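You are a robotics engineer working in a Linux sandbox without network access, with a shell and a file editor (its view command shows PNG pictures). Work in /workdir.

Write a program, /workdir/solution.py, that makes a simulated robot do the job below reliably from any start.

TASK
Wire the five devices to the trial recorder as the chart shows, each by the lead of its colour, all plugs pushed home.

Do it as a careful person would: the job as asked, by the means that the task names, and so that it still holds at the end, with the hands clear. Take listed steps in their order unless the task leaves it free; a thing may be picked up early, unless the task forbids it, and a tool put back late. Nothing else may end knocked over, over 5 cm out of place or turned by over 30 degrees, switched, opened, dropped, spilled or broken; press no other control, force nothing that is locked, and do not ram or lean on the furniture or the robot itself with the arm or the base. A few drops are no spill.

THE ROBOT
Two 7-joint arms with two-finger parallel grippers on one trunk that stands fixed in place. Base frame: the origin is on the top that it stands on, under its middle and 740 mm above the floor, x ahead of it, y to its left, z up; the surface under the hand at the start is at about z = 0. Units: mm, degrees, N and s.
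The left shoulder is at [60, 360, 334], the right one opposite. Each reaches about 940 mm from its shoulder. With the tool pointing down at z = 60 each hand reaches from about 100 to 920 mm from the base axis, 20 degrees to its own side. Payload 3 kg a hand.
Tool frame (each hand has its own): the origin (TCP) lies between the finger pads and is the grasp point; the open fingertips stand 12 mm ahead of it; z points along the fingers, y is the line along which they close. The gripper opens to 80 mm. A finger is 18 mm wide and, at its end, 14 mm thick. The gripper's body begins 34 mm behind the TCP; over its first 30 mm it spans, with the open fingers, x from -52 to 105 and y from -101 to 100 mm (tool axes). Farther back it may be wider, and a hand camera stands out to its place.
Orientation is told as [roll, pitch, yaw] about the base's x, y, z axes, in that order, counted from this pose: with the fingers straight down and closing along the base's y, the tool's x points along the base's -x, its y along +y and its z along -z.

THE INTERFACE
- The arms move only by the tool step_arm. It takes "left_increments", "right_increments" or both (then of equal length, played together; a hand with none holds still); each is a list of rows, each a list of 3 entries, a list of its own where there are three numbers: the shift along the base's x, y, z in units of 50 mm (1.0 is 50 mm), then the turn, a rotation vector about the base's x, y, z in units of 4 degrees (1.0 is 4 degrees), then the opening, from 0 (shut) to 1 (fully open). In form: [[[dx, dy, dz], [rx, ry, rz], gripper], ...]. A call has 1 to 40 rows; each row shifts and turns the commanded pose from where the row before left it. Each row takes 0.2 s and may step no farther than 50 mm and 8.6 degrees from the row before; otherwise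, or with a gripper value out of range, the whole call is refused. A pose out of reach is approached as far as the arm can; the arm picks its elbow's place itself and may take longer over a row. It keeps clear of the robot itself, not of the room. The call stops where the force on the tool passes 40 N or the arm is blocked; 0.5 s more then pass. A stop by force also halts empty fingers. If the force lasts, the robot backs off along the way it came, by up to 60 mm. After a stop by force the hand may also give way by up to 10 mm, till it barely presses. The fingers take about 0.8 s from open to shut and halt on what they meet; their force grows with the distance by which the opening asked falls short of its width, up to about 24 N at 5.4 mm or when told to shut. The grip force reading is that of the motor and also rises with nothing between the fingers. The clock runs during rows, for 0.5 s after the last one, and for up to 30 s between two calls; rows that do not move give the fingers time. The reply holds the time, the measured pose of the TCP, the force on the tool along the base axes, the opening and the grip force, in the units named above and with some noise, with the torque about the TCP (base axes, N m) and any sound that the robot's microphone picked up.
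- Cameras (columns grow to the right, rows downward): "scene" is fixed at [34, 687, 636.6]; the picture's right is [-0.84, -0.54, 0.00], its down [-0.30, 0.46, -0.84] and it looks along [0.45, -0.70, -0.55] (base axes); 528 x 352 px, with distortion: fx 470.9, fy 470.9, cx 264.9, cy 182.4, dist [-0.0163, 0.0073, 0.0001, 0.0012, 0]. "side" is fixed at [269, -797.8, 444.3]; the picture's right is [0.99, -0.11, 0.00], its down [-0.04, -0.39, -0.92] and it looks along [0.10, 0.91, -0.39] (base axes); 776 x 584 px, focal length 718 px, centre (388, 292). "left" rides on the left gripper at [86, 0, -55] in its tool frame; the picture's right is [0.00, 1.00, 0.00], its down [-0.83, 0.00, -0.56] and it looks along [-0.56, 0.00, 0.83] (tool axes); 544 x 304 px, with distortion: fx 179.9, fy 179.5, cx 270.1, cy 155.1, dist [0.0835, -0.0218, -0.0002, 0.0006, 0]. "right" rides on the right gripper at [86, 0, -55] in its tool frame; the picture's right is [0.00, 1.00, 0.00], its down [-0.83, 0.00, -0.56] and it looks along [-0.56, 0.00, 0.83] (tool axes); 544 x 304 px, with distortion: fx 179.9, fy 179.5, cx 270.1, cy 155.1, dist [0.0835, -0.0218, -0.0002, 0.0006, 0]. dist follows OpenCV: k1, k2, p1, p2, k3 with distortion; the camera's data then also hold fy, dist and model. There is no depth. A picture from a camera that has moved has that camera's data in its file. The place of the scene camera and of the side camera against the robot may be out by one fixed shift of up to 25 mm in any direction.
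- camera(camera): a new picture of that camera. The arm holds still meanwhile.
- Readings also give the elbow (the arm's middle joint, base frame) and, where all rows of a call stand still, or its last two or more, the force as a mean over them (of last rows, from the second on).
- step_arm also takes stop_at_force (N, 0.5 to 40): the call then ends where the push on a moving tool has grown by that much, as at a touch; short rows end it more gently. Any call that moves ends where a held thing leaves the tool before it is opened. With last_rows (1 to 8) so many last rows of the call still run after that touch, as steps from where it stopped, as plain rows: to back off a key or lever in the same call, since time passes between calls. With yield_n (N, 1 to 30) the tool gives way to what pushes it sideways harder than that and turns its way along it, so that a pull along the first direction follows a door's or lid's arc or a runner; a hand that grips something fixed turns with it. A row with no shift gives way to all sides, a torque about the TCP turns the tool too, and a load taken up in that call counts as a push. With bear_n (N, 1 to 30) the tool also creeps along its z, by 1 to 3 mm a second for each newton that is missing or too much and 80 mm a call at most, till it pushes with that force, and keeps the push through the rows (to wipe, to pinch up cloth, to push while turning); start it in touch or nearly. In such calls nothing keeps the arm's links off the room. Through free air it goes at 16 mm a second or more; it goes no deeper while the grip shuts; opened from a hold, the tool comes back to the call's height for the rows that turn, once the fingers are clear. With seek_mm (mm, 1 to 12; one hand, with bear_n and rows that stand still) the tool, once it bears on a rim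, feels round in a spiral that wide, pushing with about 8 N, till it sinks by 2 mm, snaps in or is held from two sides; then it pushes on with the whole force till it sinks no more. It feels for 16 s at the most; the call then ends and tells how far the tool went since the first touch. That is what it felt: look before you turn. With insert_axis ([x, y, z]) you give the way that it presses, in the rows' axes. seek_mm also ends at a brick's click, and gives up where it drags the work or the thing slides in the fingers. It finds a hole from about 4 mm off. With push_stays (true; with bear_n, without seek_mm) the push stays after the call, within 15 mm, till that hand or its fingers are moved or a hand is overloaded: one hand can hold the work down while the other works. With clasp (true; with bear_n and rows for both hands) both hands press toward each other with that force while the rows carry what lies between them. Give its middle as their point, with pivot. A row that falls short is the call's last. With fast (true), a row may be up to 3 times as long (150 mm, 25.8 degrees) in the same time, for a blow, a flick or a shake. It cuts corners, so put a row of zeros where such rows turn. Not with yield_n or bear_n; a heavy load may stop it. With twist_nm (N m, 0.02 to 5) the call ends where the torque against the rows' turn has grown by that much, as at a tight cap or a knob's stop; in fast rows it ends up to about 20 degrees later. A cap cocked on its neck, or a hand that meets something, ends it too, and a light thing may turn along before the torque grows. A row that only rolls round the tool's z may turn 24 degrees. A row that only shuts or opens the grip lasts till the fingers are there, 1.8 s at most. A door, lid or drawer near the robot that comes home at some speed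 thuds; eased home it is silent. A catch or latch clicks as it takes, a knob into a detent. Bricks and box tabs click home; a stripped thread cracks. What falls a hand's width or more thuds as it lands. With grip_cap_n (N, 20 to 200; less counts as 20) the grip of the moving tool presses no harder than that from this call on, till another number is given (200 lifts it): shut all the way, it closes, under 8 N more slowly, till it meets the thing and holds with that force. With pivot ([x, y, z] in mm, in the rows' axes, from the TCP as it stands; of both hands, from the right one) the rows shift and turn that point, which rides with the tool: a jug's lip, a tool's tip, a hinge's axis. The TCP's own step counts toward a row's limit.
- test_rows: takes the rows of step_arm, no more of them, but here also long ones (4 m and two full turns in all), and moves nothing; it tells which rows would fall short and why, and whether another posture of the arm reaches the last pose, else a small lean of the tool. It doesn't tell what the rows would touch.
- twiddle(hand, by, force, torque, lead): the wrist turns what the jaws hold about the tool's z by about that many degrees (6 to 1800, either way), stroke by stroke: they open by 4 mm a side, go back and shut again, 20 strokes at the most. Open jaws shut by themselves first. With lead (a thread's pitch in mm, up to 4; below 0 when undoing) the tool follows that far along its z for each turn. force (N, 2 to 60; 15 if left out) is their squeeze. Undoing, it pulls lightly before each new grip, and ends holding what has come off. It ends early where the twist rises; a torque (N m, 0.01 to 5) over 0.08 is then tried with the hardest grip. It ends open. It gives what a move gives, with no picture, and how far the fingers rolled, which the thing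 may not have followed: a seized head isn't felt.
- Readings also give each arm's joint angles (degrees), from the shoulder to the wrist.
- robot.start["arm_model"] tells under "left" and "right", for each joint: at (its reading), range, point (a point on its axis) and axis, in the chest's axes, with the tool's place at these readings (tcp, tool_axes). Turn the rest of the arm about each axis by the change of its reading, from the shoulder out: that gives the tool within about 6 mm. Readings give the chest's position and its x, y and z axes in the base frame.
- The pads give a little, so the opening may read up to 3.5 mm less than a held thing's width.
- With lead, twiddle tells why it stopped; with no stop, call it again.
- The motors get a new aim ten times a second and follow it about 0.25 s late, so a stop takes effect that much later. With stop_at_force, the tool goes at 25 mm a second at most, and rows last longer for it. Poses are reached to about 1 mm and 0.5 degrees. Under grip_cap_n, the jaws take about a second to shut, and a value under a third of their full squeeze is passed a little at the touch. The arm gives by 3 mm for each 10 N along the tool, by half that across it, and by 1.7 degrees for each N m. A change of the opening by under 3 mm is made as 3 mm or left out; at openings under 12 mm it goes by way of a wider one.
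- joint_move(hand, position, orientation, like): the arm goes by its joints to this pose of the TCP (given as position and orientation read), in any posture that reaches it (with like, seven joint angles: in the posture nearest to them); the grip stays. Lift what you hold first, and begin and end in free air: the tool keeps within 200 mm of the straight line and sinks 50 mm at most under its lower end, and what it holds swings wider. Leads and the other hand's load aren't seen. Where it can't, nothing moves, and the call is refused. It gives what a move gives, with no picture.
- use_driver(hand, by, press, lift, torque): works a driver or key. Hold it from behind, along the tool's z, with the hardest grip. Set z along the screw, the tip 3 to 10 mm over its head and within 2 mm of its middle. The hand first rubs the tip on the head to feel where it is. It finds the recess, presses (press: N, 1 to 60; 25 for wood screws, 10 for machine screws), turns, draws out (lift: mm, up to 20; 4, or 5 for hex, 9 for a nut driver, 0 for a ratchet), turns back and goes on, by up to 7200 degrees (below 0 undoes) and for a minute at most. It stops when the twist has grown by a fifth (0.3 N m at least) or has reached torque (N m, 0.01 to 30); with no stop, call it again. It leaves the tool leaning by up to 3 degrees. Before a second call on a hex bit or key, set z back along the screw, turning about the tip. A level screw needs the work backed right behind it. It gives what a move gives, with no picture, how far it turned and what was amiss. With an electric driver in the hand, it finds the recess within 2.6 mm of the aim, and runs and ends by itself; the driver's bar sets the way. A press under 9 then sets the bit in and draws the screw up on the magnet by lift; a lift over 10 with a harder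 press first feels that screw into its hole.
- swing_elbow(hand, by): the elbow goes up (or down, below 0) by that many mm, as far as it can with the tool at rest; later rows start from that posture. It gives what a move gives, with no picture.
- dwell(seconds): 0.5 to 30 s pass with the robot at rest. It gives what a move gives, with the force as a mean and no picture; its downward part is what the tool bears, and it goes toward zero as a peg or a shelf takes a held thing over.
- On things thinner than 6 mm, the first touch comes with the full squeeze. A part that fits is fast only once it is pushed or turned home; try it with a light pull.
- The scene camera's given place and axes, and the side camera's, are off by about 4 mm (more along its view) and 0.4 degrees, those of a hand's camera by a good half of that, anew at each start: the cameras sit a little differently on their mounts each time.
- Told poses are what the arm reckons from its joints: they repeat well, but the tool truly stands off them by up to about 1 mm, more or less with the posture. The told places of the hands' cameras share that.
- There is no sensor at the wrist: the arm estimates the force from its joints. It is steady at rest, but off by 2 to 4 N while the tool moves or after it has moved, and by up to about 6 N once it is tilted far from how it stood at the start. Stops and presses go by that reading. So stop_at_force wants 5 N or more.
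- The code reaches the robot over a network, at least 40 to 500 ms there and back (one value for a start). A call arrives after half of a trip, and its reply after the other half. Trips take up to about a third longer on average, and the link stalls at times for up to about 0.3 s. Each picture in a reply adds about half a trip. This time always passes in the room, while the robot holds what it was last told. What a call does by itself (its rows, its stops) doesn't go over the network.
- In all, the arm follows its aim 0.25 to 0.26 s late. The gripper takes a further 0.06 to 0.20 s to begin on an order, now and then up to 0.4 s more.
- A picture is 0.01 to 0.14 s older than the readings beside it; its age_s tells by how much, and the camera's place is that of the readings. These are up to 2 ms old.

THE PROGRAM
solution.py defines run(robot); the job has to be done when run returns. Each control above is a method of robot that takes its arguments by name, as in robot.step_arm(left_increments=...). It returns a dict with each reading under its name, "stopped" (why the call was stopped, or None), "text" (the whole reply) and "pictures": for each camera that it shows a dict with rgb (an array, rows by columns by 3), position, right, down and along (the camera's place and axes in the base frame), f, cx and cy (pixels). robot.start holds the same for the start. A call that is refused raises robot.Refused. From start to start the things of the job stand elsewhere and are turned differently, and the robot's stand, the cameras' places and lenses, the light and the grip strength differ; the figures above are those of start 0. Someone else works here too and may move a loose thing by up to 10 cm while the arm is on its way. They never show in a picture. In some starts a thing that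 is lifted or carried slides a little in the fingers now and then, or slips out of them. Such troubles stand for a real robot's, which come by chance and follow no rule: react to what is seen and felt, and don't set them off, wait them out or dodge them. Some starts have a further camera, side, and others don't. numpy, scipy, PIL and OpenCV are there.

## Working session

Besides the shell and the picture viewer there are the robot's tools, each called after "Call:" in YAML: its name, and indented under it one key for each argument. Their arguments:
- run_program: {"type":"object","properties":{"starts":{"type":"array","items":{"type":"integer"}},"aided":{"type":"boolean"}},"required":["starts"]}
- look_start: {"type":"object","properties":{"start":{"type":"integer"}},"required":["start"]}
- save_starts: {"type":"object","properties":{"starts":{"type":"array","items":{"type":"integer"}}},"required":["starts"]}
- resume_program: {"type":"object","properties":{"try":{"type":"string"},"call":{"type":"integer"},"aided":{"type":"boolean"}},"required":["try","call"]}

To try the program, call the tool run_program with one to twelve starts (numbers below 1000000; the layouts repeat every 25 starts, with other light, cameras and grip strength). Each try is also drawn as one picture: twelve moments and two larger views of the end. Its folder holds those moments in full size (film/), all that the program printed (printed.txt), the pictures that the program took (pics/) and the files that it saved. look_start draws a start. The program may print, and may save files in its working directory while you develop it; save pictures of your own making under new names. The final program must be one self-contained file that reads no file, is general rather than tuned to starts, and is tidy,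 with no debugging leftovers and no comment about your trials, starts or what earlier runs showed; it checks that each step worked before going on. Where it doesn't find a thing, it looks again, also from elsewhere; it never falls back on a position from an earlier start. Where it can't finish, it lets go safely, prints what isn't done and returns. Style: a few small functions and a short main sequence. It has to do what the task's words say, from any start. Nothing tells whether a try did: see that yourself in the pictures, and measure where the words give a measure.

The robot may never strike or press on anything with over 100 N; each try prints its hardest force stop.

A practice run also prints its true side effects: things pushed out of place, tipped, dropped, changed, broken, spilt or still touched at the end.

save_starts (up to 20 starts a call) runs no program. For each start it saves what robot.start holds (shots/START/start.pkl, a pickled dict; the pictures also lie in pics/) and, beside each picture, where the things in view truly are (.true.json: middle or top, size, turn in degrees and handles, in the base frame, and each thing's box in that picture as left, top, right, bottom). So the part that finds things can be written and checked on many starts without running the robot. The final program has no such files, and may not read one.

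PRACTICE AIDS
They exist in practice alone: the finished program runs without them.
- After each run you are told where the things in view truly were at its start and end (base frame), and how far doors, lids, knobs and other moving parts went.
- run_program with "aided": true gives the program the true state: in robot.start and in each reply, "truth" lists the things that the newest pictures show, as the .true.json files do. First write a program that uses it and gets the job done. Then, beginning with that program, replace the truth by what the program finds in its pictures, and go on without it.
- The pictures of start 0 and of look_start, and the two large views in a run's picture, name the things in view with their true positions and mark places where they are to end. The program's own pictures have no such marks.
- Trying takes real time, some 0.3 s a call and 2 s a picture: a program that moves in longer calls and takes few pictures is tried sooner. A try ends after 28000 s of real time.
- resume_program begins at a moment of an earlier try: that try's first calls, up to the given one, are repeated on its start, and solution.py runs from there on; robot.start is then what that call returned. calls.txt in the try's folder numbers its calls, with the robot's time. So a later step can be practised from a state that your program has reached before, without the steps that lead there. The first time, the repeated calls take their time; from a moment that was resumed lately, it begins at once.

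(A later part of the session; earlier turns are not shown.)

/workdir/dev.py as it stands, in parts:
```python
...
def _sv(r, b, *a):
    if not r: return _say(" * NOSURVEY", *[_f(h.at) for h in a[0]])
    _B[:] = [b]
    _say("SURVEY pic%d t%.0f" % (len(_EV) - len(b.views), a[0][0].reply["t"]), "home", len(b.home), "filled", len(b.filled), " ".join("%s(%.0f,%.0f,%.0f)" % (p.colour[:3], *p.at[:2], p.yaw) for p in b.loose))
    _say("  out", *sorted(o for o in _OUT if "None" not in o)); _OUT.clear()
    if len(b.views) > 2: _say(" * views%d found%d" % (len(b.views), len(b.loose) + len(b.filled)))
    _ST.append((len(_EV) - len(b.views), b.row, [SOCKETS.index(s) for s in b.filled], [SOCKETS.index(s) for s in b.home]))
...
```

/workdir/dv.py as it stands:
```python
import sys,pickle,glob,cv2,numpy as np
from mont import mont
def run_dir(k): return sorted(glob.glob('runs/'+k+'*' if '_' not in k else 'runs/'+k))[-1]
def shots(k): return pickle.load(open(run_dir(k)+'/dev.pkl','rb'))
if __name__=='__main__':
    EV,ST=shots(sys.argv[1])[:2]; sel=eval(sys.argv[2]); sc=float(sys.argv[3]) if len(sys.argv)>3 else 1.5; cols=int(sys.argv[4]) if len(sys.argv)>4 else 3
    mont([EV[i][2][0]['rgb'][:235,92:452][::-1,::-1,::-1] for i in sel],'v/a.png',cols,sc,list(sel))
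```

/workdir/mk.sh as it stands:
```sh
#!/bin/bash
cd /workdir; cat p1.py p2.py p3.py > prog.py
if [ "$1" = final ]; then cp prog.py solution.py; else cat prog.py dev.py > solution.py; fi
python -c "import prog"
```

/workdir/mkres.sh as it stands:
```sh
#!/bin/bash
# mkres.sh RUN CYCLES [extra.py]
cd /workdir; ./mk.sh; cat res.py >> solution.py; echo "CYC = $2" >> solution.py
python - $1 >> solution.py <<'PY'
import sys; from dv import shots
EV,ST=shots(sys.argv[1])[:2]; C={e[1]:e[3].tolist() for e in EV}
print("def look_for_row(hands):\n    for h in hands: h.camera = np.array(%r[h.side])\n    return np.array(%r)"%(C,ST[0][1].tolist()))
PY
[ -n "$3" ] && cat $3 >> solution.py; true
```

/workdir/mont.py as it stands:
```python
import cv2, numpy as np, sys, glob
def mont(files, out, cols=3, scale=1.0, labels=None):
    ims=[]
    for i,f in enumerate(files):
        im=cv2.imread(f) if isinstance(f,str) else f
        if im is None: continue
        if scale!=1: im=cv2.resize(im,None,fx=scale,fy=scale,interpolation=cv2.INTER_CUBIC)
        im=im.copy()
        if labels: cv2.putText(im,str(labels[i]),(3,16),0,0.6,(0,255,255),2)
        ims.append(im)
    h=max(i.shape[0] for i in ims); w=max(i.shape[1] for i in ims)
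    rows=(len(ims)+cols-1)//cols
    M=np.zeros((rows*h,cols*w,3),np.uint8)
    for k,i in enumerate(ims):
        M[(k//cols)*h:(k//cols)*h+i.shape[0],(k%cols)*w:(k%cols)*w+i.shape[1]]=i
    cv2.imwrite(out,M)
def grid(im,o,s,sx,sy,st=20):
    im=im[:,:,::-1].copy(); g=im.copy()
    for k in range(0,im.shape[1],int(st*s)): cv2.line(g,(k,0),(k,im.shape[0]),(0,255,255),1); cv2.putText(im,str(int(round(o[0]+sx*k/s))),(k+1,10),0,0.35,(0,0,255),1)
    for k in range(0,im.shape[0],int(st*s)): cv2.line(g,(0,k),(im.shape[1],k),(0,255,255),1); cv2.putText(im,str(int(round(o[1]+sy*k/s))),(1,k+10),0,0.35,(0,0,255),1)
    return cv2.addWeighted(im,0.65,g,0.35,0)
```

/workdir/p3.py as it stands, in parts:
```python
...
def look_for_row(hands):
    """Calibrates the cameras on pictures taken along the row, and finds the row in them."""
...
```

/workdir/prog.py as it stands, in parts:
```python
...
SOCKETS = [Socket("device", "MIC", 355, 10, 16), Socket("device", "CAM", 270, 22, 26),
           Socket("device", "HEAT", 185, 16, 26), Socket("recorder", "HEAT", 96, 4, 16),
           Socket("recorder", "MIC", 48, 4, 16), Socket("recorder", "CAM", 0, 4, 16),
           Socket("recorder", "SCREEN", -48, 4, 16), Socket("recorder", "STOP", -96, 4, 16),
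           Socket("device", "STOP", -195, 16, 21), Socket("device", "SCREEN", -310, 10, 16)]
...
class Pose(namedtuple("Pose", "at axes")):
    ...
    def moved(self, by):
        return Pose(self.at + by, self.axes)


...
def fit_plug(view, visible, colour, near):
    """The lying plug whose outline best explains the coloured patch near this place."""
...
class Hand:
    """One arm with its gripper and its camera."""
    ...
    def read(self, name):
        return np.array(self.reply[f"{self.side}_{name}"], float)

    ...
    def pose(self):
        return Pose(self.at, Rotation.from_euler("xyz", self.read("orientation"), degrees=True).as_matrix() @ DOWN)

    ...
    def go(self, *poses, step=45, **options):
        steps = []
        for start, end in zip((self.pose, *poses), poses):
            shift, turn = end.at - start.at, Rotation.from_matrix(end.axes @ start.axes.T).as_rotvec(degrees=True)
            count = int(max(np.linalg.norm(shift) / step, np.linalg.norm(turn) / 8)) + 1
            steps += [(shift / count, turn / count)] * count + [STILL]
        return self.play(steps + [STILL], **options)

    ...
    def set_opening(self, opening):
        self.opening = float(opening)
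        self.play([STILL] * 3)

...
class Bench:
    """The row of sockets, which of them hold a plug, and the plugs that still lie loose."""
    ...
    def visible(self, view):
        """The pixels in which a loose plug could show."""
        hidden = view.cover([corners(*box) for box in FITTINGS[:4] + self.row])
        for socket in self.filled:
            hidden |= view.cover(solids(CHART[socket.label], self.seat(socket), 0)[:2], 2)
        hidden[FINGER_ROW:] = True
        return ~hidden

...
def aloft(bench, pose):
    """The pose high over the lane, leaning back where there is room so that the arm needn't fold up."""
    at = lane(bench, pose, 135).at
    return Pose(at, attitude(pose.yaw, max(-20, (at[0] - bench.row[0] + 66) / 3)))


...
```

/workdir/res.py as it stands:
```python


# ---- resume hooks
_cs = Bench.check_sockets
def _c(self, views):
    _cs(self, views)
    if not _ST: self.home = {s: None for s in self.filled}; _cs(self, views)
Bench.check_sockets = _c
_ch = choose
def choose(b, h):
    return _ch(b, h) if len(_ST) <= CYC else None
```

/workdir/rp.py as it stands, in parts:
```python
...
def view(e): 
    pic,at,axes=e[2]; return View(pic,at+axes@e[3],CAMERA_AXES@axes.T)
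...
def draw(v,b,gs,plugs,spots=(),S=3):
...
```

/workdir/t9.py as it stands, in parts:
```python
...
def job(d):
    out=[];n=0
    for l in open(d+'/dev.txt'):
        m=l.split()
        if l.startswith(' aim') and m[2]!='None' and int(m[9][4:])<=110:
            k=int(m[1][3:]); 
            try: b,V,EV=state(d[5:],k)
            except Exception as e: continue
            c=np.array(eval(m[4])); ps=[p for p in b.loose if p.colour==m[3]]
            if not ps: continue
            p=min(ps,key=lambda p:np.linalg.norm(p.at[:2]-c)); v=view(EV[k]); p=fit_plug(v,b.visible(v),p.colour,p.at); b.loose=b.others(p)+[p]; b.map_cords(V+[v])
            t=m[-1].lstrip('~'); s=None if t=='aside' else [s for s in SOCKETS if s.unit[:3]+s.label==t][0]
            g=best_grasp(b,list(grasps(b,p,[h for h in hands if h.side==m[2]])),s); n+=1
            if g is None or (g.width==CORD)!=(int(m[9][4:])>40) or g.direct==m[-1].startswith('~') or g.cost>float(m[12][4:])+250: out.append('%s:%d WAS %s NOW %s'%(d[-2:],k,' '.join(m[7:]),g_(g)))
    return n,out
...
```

```bash
cd /workdir && cat > x.py <<'E'
def run(robot):
    h = Hand(robot, "left"); bench = Bench(look_for_row([h]))
    h.opening = 13.0
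    def pic(n):
        for c in ("left", "scene"):
            cv2.imwrite("x_%s_%s.png" % (n, c), robot.camera(camera=c)["pictures"][c]["rgb"][..., ::-1])
        print(n, h.at, h.read("grip_width"), h.read("ft_force"))
    pic(0); h.set_opening(13); pic(1)
    low = h.pose.moved([-10, 0, 22]); h.go(low, step=25); pic(2)
    h.go(aloft(bench, low), step=25); pic(3)
    h.set_opening(30); pic(4)
    h.set_opening(80); pic(5)
E
./mkres.sh 039_start116 5 x.py; python sm.py '028_*' '030_*' '039_*' | grep -v -E "^  ok" | grep -E "==|AIMFAIL|NOTAKE|NOTIN|POP|THUD|NOSNAP" | awk '/==/{h=$2; skip=(h ~ /start(106|116|118|80)$/); if(!skip) printf "\n%s", h; next} !skip{sub(/views[0-9] found[0-9]+ /,""); printf "\n   %s",$0}' | cut -c1-150
```

```text
runs/028_start49
   p44 h7/7 l blu (399,368) y88 s0 l10 h11 c1 ~devCAM w16.2 POP lay(422,420)
   p59 h9/9 l gre (410,152) y-46 s0 l6 h74 c0 ~recMIC back94 w2.4 NOTAKE
runs/028_start50
   p41 h7/7 r gre (375,59) y-82 s25 l6 h194 c4 ~recMIC back130 w2.9 !force(270,307,17) NOTAKE
   p46 h8/8 l ora (372,98) y-59 s0 l10 h16 c647 recHEAT w17.6 NOTAKE
runs/028_start52
runs/028_start54
   p48 h9/9 AIMFAIL l red (338,-374) yaw-70 hold21
   p51 h9/9 AIMFAIL l red (338,-374) yaw-70 hold21
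runs/028_start56
   p31 h5/5 r bla (432,-162) y-15 s0 l6 h114 c0 ~devSCREEN back93 w3.2 NOTAKE
   p45 h8/8 l gre (319,38) y-5 s0 l6 h94 c0 ~recMIC back96 w3.2 NOTAKE
runs/028_start61
   p44 h9/9 l blu (428,357) y63 s0 l6 h104 c255 ~devCAM back70 !force(388,277,16) w2.9 NOTAKE
   p47 h9/9 l blu (394,295) y63 s0 l22 h26 c612 devCAM !force(391,281,22) w6.6 NOTAKE
   p50 h9/9 r blu (400,306) y61 s0 l6 h164 c17 ~devCAM back130 w2.6 !force(309,152,16) !force(307,152,27) NOTAKE
   p54 h9/9 l blu (403,284) y71 s0 l22 h26 c819 devCAM w16.3 NOSNAP
runs/028_start62
   p47 h9/9 r blu (424,210) y15 s0 l6 h204 c0 ~devCAM back130 w2.6 !force(250,23,17) !force(241,25,63) NOTAKE
   p49 h9/9 l blu (329,177) y53 s-50 l6 h104 c0 ~devCAM back84 w3.0 NOTAKE
runs/028_start63
   p17 h2/2 r ora (457,-123) y26 s0 l22 h26 c0 devHEAT w16.2 NOSNAP
   p37 h6/6 l red (378,-331) y13 s-12 l16 h16 c0 recSTOP NOTAKE
   p40 h6/6 l red (378,-331) y13 s-12 l16 h16 c0 recSTOP NOTAKE
   p46 h6/6 l red (378,-330) y14 s-25 l6 h64 c0 ~aside NOTAKE
   p49 h6/6 l red (378,-330) y14 s-50 l6 h54 c0 ~aside NOTAKE
   p61 h9/9 l red (380,-331) y13 s0 l6 h84 c2 ~recSTOP back77 NOTAKE
   p64 h9/9 r red (378,-330) y13 s0 l10 h11 c173 ~recSTOP !force(381,-330,31) NOTAKE
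   p67 h9/9 l red (390,-360) y-29 s0 l6 h204 c2 ~recSTOP back130 w3.3 !force(361,-153,16) !force(354,-154,74) NOTAKE
   p70 h9/9 l red (353,-333) y-72 s50 l6 h224 c38 ~recSTOP back130 w3.0 !force(362,-126,16) NOTAKE
runs/028_start64
   p32 h4/4 r blu (368,325) y-2 s0 l10 h16 c0 recCAM NOTAKE
   p47 h7/7 l bla (406,-102) y25 s0 l6 h154 c0 ~devSCREEN back130 w2.7 !force(209,-43,17) !force(201,-44,38) NOTAKE
   p49 h7/7 r bla (338,-62) y37 s0 l6 h104 c0 ~devSCREEN back86 w2.9 NOTAKE NORISE(193.7,-77.2,157.7) NORISE(240.3,-84.2,184.6) NOSURVEY (409.6,189.8,
   p60 h8/8 r blu (368,325) y-2 s0 l10 h16 c0 recCAM NOTAKE
   p63 h8/8 r blu (367,324) y-2 s0 l10 h16 c0 recCAM NOTAKE
   p69 h9/9 r blu (459,286) y30 s0 l6 h154 c0 ~recCAM back130 w2.7 !force(229,200,18) !force(224,201,43) NOTAKE
runs/028_start65
   p20 h4/4 l red (370,-323) y-32 s0 l10 h16 c0 ~aside NOTAKE
   p39 h7/7 r blu (313,236) y82 s0 l22 h26 c0 devCAM w16.3 NOSNAP
runs/028_start66
   p29 h5/5 l bla (460,-244) y-12 s0 l6 h184 c4 ~devSCREEN back130 w3.1 !force(243,-161,15) POP NOTAKE
   p34 h5/5 l bla (381,-229) y-38 s0 l6 h84 c8 ~devSCREEN back73 w3.0 NOTAKE
   p49 h7/7 l blu (400,174) y57 s0 l22 h26 c0 devCAM w16.3 NOSNAP
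runs/028_start68
   p32 h5/5 l blu (444,308) y55 s-28 l16 h16 c0 ~devCAM w16.3 THUD lay(422,280)
   p35 h5/5 l blu (430,271) y58 s-12 l22 h26 c600 devCAM w16.2 NOSNAP
   p43 h7/7 r gre (417,219) y15 s0 l6 h84 c84 ~devMIC back97 w2.7 NOTAKE
   p52 h8/8 l red (389,-328) y-33 s0 l16 h21 c0 devSTOP NOTAKE
   p55 h8/8 l red (389,-328) y-33 s0 l16 h21 c0 devSTOP NOTAKE
   p58 h8/8 r red (464,-288) y-13 s0 l10 h26 c279 recSTOP back38 w13.4 POP ok
runs/030_start76
runs/030_start78
runs/030_start82
   p41 h8/8 l red (420,-348) y16 s0 l6 h164 c0 ~recSTOP back70 w2.7 NOTAKE
runs/030_start83
   p11 h0/0 r bla (386,-78) y-3 s0 l10 h16 c0 recSCREEN w20.2 !held_(443,-47,78) NOTIN lay(390,-68)
   p38 h6/6 r blu (312,325) y69 s0 l10 h16 c0 recCAM w16.3 !held_(311,324,49) NOTAKE
   p49 h8/8 l ora (476,-13) y-48 s0 l6 h224 c0 ~recHEAT back130 w0.0 NOTAKE
   p51 h8/8 r ora (475,-13) y-48 s50 l6 h194 c0 ~recHEAT back130 w3.0 NOTAKE
runs/030_start84
   p38 h7/7 l blu (416,272) y50 s0 l22 h26 c196 devCAM w16.2 NOSNAP
   p45 h8/8 r gre (357,121) y-24 s25 l6 h214 c73 ~recMIC back130 w0.0 NOTAKE
   p47 h8/8 r gre (356,122) y-25 s0 l6 h184 c2 ~recMIC back130 w2.9 NOTAKE
runs/030_start85
   p26 h5/5 l ora (426,-124) y-53 s12 l16 h16 c0 recHEAT w16.2 NOSNAP
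runs/030_start92
runs/030_start94
   p41 h9/9 l gre (425,294) y14 s12 l10 h16 c829 devMIC back53 w13.6 !force(429,413,84) NOTIN !force(424,417,84) !force(425,398,25) lay(374,500)
runs/030_start95
runs/030_start96
   p46 h8/8 r blu (482,256) y-19 s0 l6 h154 c0 ~recCAM back80 w3.2 NOTAKE
   p48 h8/8 l blu (406,275) y-12 s0 l10 h21 c9 recCAM back11 w16.6 !force(436,87,88) NOTIN lay(434,312)
   p51 h8/8 l blu (436,312) y9 s0 l6 h74 c0 ~recCAM back80 w2.9 NOTAKE NORISE(324.7,280.4,225.6)
runs/030_start97
   p44 h9/9 r blu (430,215) y-18 s0 l6 h54 c0 ~recCAM back44 w2.8 !force(360,239,20) !force(365,233,58) NOTAKE
   p47 h9/9 r blu (422,207) y-31 s0 l6 h54 c0 ~recCAM back50 w2.8 !force(362,242,17) !force(366,235,71) NOTAKE
   p50 h9/9 r blu (412,208) y-34 s0 l6 h54 c0 ~recCAM back44 w2.8 !force(362,242,17) !force(364,238,45) NOTAKE
   p53 h9/9 l blu (405,209) y-38 s-12 l10 h26 c302 recCAM back38 w16.4 !force(372,239,89) NOTAKE
runs/039_start98
runs/039_start100
   p30 h4/4 r ora (409,47) y-86 s0 l6 h164 c0 ~aside back130 w2.2 NOTAKE
   p32 h4/4 AIMFAIL r ora (382,181) yaw-3 hold74
   p48 h7/7 r ora (413,122) y-3 s50 l6 h74 c115 ~recHEAT back80 w2.3 !force(319,140,16) NOTAKE
   p51 h7/7 r ora (398,140) y-6 s0 l6 h74 c0 ~recHEAT back80 w2.2 !force(311,138,16) NOTAKE
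   p54 h7/7 r ora (392,141) y-8 s0 l6 h94 c0 ~recHEAT back77 w2.2 !force(288,144,16) NOTAKE
   p57 h7/7 r ora (396,140) y-9 s0 l6 h114 c0 ~recHEAT back80 w2.9 !force(267,160,15) NOTAKE
runs/039_start102
runs/039_start105
   p29 h4/4 l ora (422,107) y-1 s0 l10 h16 c0 ~aside w16.4 !force(344,81,45) POP !force(348,87,86) lay(314,72)
   p32 h3/3 l ora (360,89) y6 s0 l6 h74 c6 ~aside back77 w3.0 NOTAKE
runs/039_start111
   p29 h3/3 r gre (436,262) y29 s0 l6 h74 c0 ~devMIC back94 w2.4 NOTAKE
   p53 h9/9 l blu (429,354) y62 s-12 l22 h26 c696 devCAM w16.0 !force(478,320,46) !force(452,321,106) NOSNAP
runs/039_start113
   p26 h5/5 r blu (321,94) y-22 s0 l10 h26 c10 recCAM back22 w11.5 NOTAKE
   p44 h9/9 l bla (448,-192) y-2 s0 l6 h124 c0 ~devSCREEN back70 w3.3 NOTAKE
   p46 h9/9 r bla (397,-209) y-33 s0 l6 h84 c0 ~devSCREEN back70 w3.0 NOTAKE
runs/039_start114
   p53 h7/7 l bla (411,-204) y-21 s0 l6 h194 c10 ~devSCREEN back130 w3.1 !force(257,-92,14) !force(251,-92,37) NOTAKE
runs/039_start120
   p47 h7/7 l ora (382,175) y26 s0 l6 h94 c0 ~devHEAT back87 w2.8 NOTAKE
runs/039_start124
   p32 h6/6 r gre (380,207) y15 s0 l6 h134 c0 ~aside back70 w3.1 NOTAKE
   p43 h7/7 l gre (323,206) y29 s0 l6 h74 c0 ~devMIC back97 w2.9 NOTAKE
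   p55 h9/9 r blu (438,215) y-8 s0 l6 h54 c46 ~recCAM back52 w2.9 !force(359,225,21) !force(369,223,77) NOTAKE
   p58 h9/9 r blu (427,206) y-25 s0 l6 h54 c0 ~recCAM back52 w2.7 !force(362,235,18) !force(367,231,69) NOTAKE
   p61 h9/9 r blu (417,204) y-32 s0 l6 h54 c0 ~recCAM back50 w2.7 !force(363,237,16) !force(363,233,38) NOTAKE
   p64 h9/9 r blu (408,204) y-37 s0 l6 h54 c106 ~recCAM back41 w3.4 !force(363,238,17) NOTAKE
```

Call:
resume_program:
  try: "039_start116"
  call: 202

```text
start 116: the program ran to its end; ended at 497 s after 17 calls; force stops 0; side effects: none; picture: runs/040_start116/film.png
truly, at the start (base frame, mm): green lead middle [297.0, 117.0, 3.0]; green plug middle [431.0, 116.0, 8.0], turned -101.0 degrees; green plug middle [422.0, 69.0, 8.0], turned -101.0 degrees; blue lead middle [309.0, 184.0, 3.0]; blue plug middle [431.0, 215.0, 7.0], turned -86.0 degrees; blue plug middle [434.0, 167.0, 7.0], turned -86.0 degrees; orange lead middle [309.0, -20.0, 3.0]; orange plug middle [427.0, 21.0, 7.0], turned -82.0 degrees; orange plug middle [434.0, -26.0, 7.0], turned -82.0 degrees; red lead middle [303.0, -315.0, 3.0]; red plug middle [436.0, -335.0, 8.0], turned -109.0 degrees; red plug middle [420.0, -381.0, 8.0], turned -109.0 degrees; black lead middle [365.0, -169.0, 3.0]; black plug middle [484.0, -199.0, 6.0], turned -116.0 degrees; black plug middle [464.0, -243.0, 6.0], turned -116.0 degrees; wiring chart middle [730.0, -104.0, 173.0], turned -92.0 degrees
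truly, at the end (base frame, mm): green lead middle [216.0, 148.0, 3.0]; green plug middle [359.0, 122.0, 8.0], turned -106.0 degrees; green plug middle [323.0, 107.0, 8.0], turned -90.0 degrees; blue lead middle [309.0, 186.0, 3.0]; blue plug middle [431.0, 215.0, 7.0], turned -86.0 degrees; blue plug middle [434.0, 167.0, 7.0], turned -86.0 degrees; orange lead middle [374.0, 43.0, 17.0]; orange plug middle [495.0, 85.0, 35.0], turned -90.0 degrees; orange plug middle [495.0, -4.0, 35.0], turned -91.0 degrees; red lead middle [374.0, -248.0, 17.0]; red plug middle [504.0, -196.0, 35.0], turned -90.0 degrees; red plug middle [504.0, -295.0, 35.0], turned -91.0 degrees; black lead middle [343.0, -95.0, 10.0]; black plug middle [493.0, -148.0, 35.0], turned -90.0 degrees; black plug middle [287.0, -208.0, 6.0], turned 180.0 degrees
0 [ 250.9 -122.9   18.4] 3.0 [ 1.5 -2.5  0.5]
1 [ 250.9 -122.9   18.3] 12.9 [ 1.4 -2.5  0.5]
2 [ 241.5 -122.9   39.8] 12.9 [ 1.3 -1.1  1.8]
3 [ 240.5 -123.1  135.8] 12.9 [-0.4  0.1 -2. ]
4 [ 240.6 -123.1  135.7] 30.0 [-0.5  0.1 -2. ]
5 [ 240.6 -123.1  135.7] 80.0 [-0.5  0.1 -2. ]
```

```bash
cd /workdir && python - <<'E'
import cv2,numpy as np
d='runs/040_start116/'
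A=[cv2.resize(cv2.imread(d+'x_%d_left.png'%i)[120:304,172:372][::-1,::-1],(520,478),interpolation=cv2.INTER_CUBIC) for i in range(6)]
cv2.imwrite('v/a.png',np.vstack([np.hstack(A[:3]),np.hstack(A[3:])]))
E
```

```text
(no output)
```

View /workdir/v/a.png

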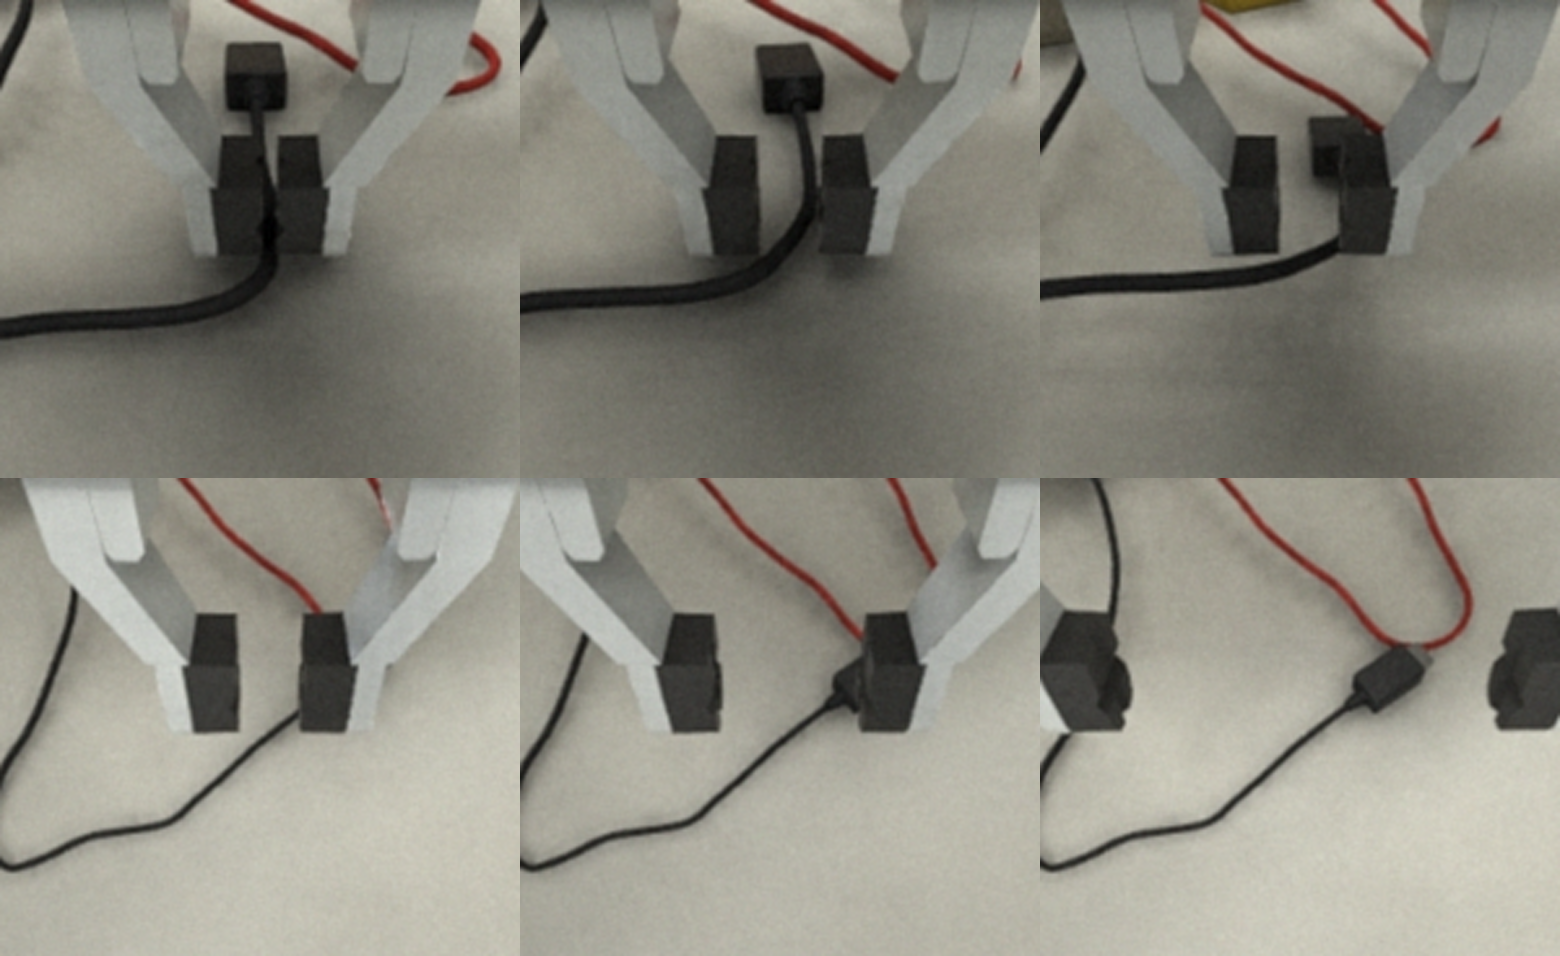

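```bash
cd /workdir && cat > x.py <<'E'
def run(robot):
    h = Hand(robot, "left"); bench = Bench(look_for_row([h]))
    h.opening = 13.0
    def pic(n):
        for c in ("left", "scene"):
            cv2.imwrite("x_%s_%s.png" % (n, c), robot.camera(camera=c)["pictures"][c]["rgb"][..., ::-1])
        print(n, h.at, h.read("grip_width"), h.read("ft_force"))
    pic(0)
    h.set_opening(30); pic(1)
    h.set_opening(80); pic(2)
E
./mkres.sh 039_start116 5 x.py
```

```text
(no output)
```

Call:
resume_program:
  try: "039_start116"
  call: 204

```text
start 116: the program ran to its end; ended at 498 s after 8 calls; force stops 0; side effects: none; picture: runs/041_start116/film.png
truly, at the start (base frame, mm): green lead middle [297.0, 117.0, 3.0]; green plug middle [431.0, 116.0, 8.0], turned -101.0 degrees; green plug middle [422.0, 69.0, 8.0], turned -101.0 degrees; blue lead middle [309.0, 184.0, 3.0]; blue plug middle [431.0, 215.0, 7.0], turned -86.0 degrees; blue plug middle [434.0, 167.0, 7.0], turned -86.0 degrees; orange lead middle [309.0, -20.0, 3.0]; orange plug middle [427.0, 21.0, 7.0], turned -82.0 degrees; orange plug middle [434.0, -26.0, 7.0], turned -82.0 degrees; red lead middle [303.0, -315.0, 3.0]; red plug middle [436.0, -335.0, 8.0], turned -109.0 degrees; red plug middle [420.0, -381.0, 8.0], turned -109.0 degrees; black lead middle [365.0, -169.0, 3.0]; black plug middle [484.0, -199.0, 6.0], turned -116.0 degrees; black plug middle [464.0, -243.0, 6.0], turned -116.0 degrees; wiring chart middle [730.0, -104.0, 173.0], turned -92.0 degrees
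truly, at the end (base frame, mm): green lead middle [216.0, 148.0, 3.0]; green plug middle [359.0, 122.0, 8.0], turned -106.0 degrees; green plug middle [323.0, 107.0, 8.0], turned -90.0 degrees; blue lead middle [309.0, 186.0, 3.0]; blue plug middle [431.0, 215.0, 7.0], turned -86.0 degrees; blue plug middle [434.0, 167.0, 7.0], turned -86.0 degrees; orange lead middle [375.0, 43.0, 16.0]; orange plug middle [495.0, 85.0, 35.0], turned -90.0 degrees; orange plug middle [495.0, -4.0, 35.0], turned -91.0 degrees; red lead middle [374.0, -244.0, 17.0]; red plug middle [504.0, -196.0, 35.0], turned -90.0 degrees; red plug middle [504.0, -295.0, 35.0], turned -91.0 degrees; black lead middle [355.0, -63.0, 14.0]; black plug middle [493.0, -148.0, 35.0], turned -90.0 degrees; black plug middle [239.0, -134.0, 6.0], turned 149.0 degrees
0 [ 241.1 -123.1  135.3] 12.9 [ 0.5  0.  -2. ]
1 [ 241.1 -123.1  135.2] 30.0 [ 0.4  0.  -1.8]
2 [ 241.1 -123.1  135.2] 80.0 [ 0.4  0.  -1.9]
```

```bash
cd /workdir && python - <<'E'
import cv2,numpy as np
d='runs/041_start116/'
A=[cv2.resize(cv2.imread(d+'x_%d_left.png'%i)[100:304,162:382][::-1,::-1],(520,478),interpolation=cv2.INTER_CUBIC) for i in range(3)]
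B=[cv2.resize(cv2.imread(d+'x_%d_scene.png'%i)[60:300,180:440],(520,478),interpolation=cv2.INTER_CUBIC) for i in range(3)]
cv2.imwrite('v/a.png',np.vstack([np.hstack(A),np.hstack(B)]))
E
```

```text
(no output)
```

View /workdir/v/a.png

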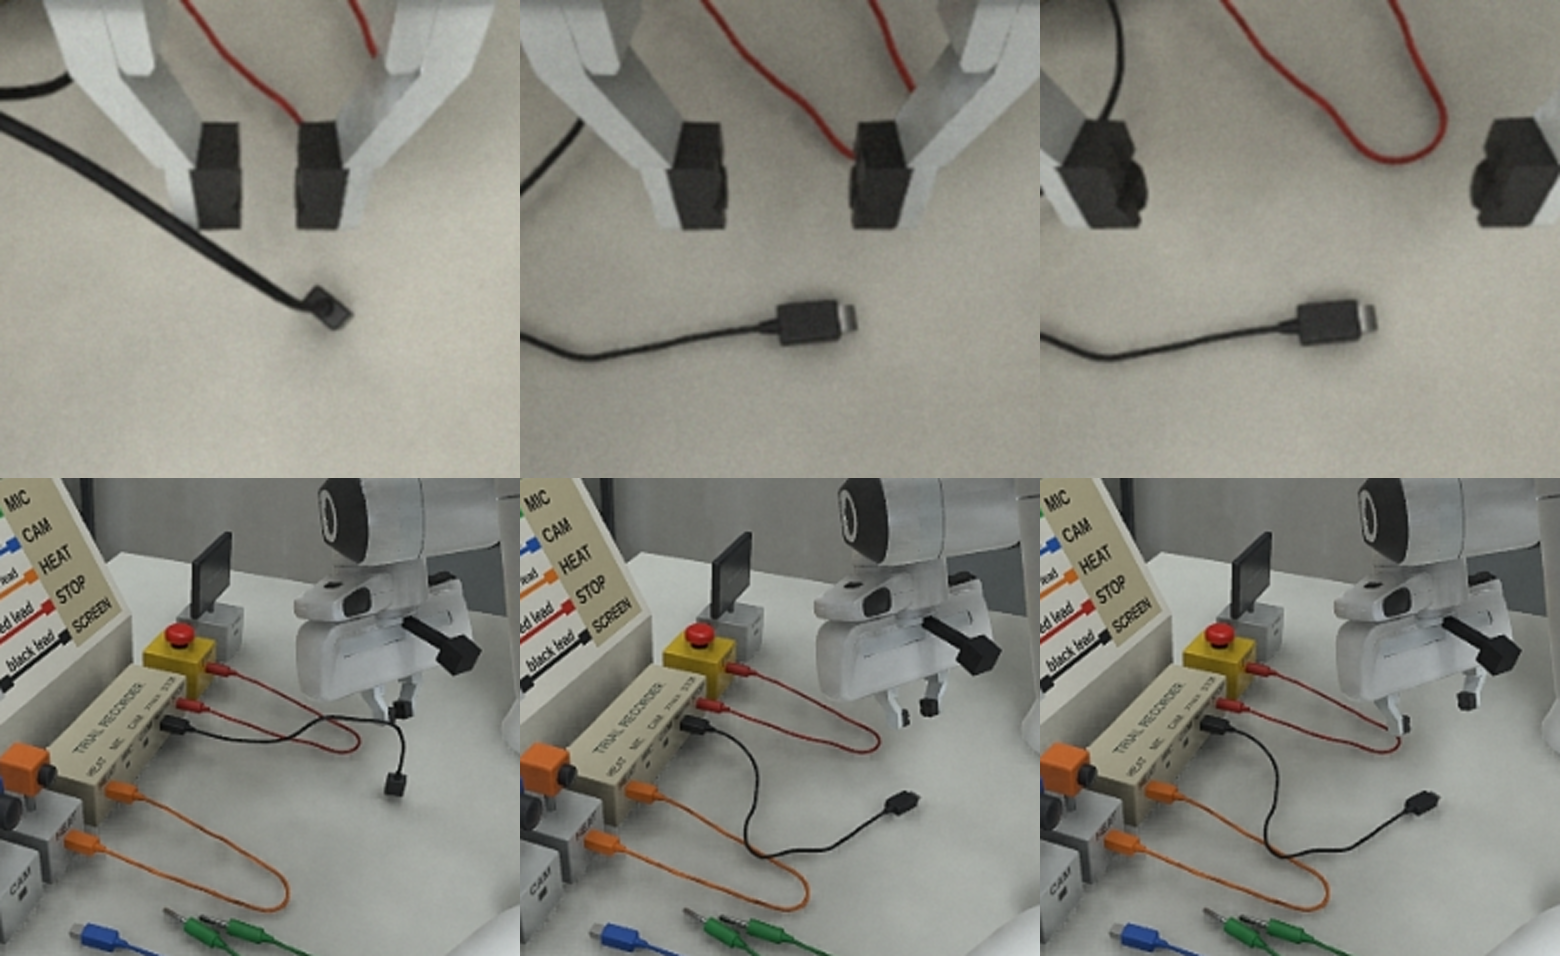

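```bash
cd /workdir && cat > tb.py <<'E'
from rp import *
import re
from dv import run_dir
ims=[]
for a in sys.argv[1:]:
    run,k=a.split(':'); k=int(k); EV,ST=shots(run)[:2]
    L=open(run_dir(run)+'/dev.txt').read().split('\n'); i=[i for i,l in enumerate(L) if l.startswith('SURVEY pic%d '%k)][0]
    plan=[l for l in L[i:] if l.startswith(' plan')][0].split(); last=int([l for l in L[i:] if l.startswith(' aim')][0].split()[1][3:])
    b=Bench(ST[0][1]); st=[s for s in ST if s[0]==k][0]; b.filled=[SOCKETS[j] for j in st[2]]
    at=np.r_[eval(plan[3]),6]; print(a,*plan[1:9])
    for j in range(k+2,last+1):
        if EV[j][2][1][2]>100: continue
        v=view(EV[j]); p=fit_plug(v,b.visible(v),plan[2],at); print('   ',j,p.at.round(),round(p.yaw),'%.2f'%p.fit,'shift %.0f'%np.linalg.norm(p.at-at))
        im=draw(v,b,[],[p],S=2); ims.append(np.ascontiguousarray(im)); cv2.putText(ims[-1],'%s %d'%(run[-3:],j),(5,460),0,1,(0,0,255),2)
mont(ims,'v/a.png',4,0.55)
E
python tb.py 039_start118:72,  2>/dev/null; python tb.py 039_start118:72 039_start118:185 039_start118:235 039_start118:261 039_start116:107 039_start116:175 028_start54:48 039_start100:32
```

```text
039_start118:72 right black (408.2,-235.3) yaw-95 fit0.77 skew28 lean22 hold16
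    76 [ 411. -235.    6.] 96 0.92 shift 3
    77 [ 414. -219.    6.] 68 0.91 shift 17
039_start118:185 right black (393.4,-221.2) yaw90 fit0.71 skew0 lean10 hold16
    187 [ 396. -218.    6.] -98 0.68 shift 5
039_start118:235 right black (396.4,-221.5) yaw-168 fit0.84 skew180 lean10 hold16
    237 [ 402. -212.    6.] -138 0.55 shift 10
039_start118:261 right black (365.0,-195.2) yaw-169 fit0.90 skew180 lean10 hold16
    263 [ 368. -191.    6.] -165 0.63 shift 5
039_start116:107 right black (424.7,-303.3) yaw-68 fit0.76 skew28 lean22 hold16
    111 [ 426. -297.    6.] 103 0.97 shift 6
039_start116:175 right black (434.8,-336.4) yaw77 fit0.85 skew-50 lean6 hold64
    177 [ 435. -337.    6.] 77 0.93 shift 1
028_start54:48 left red (338.5,-374.8) yaw-70 fit0.94 skew0 lean16 hold21
039_start100:32 right orange (382.7,181.6) yaw-3 fit0.96 skew0 lean6 hold74
    34 [386. 188.   7.] -92 0.91 shift 8
    35 [384. 185.   7.] -142 0.95 shift 3
```

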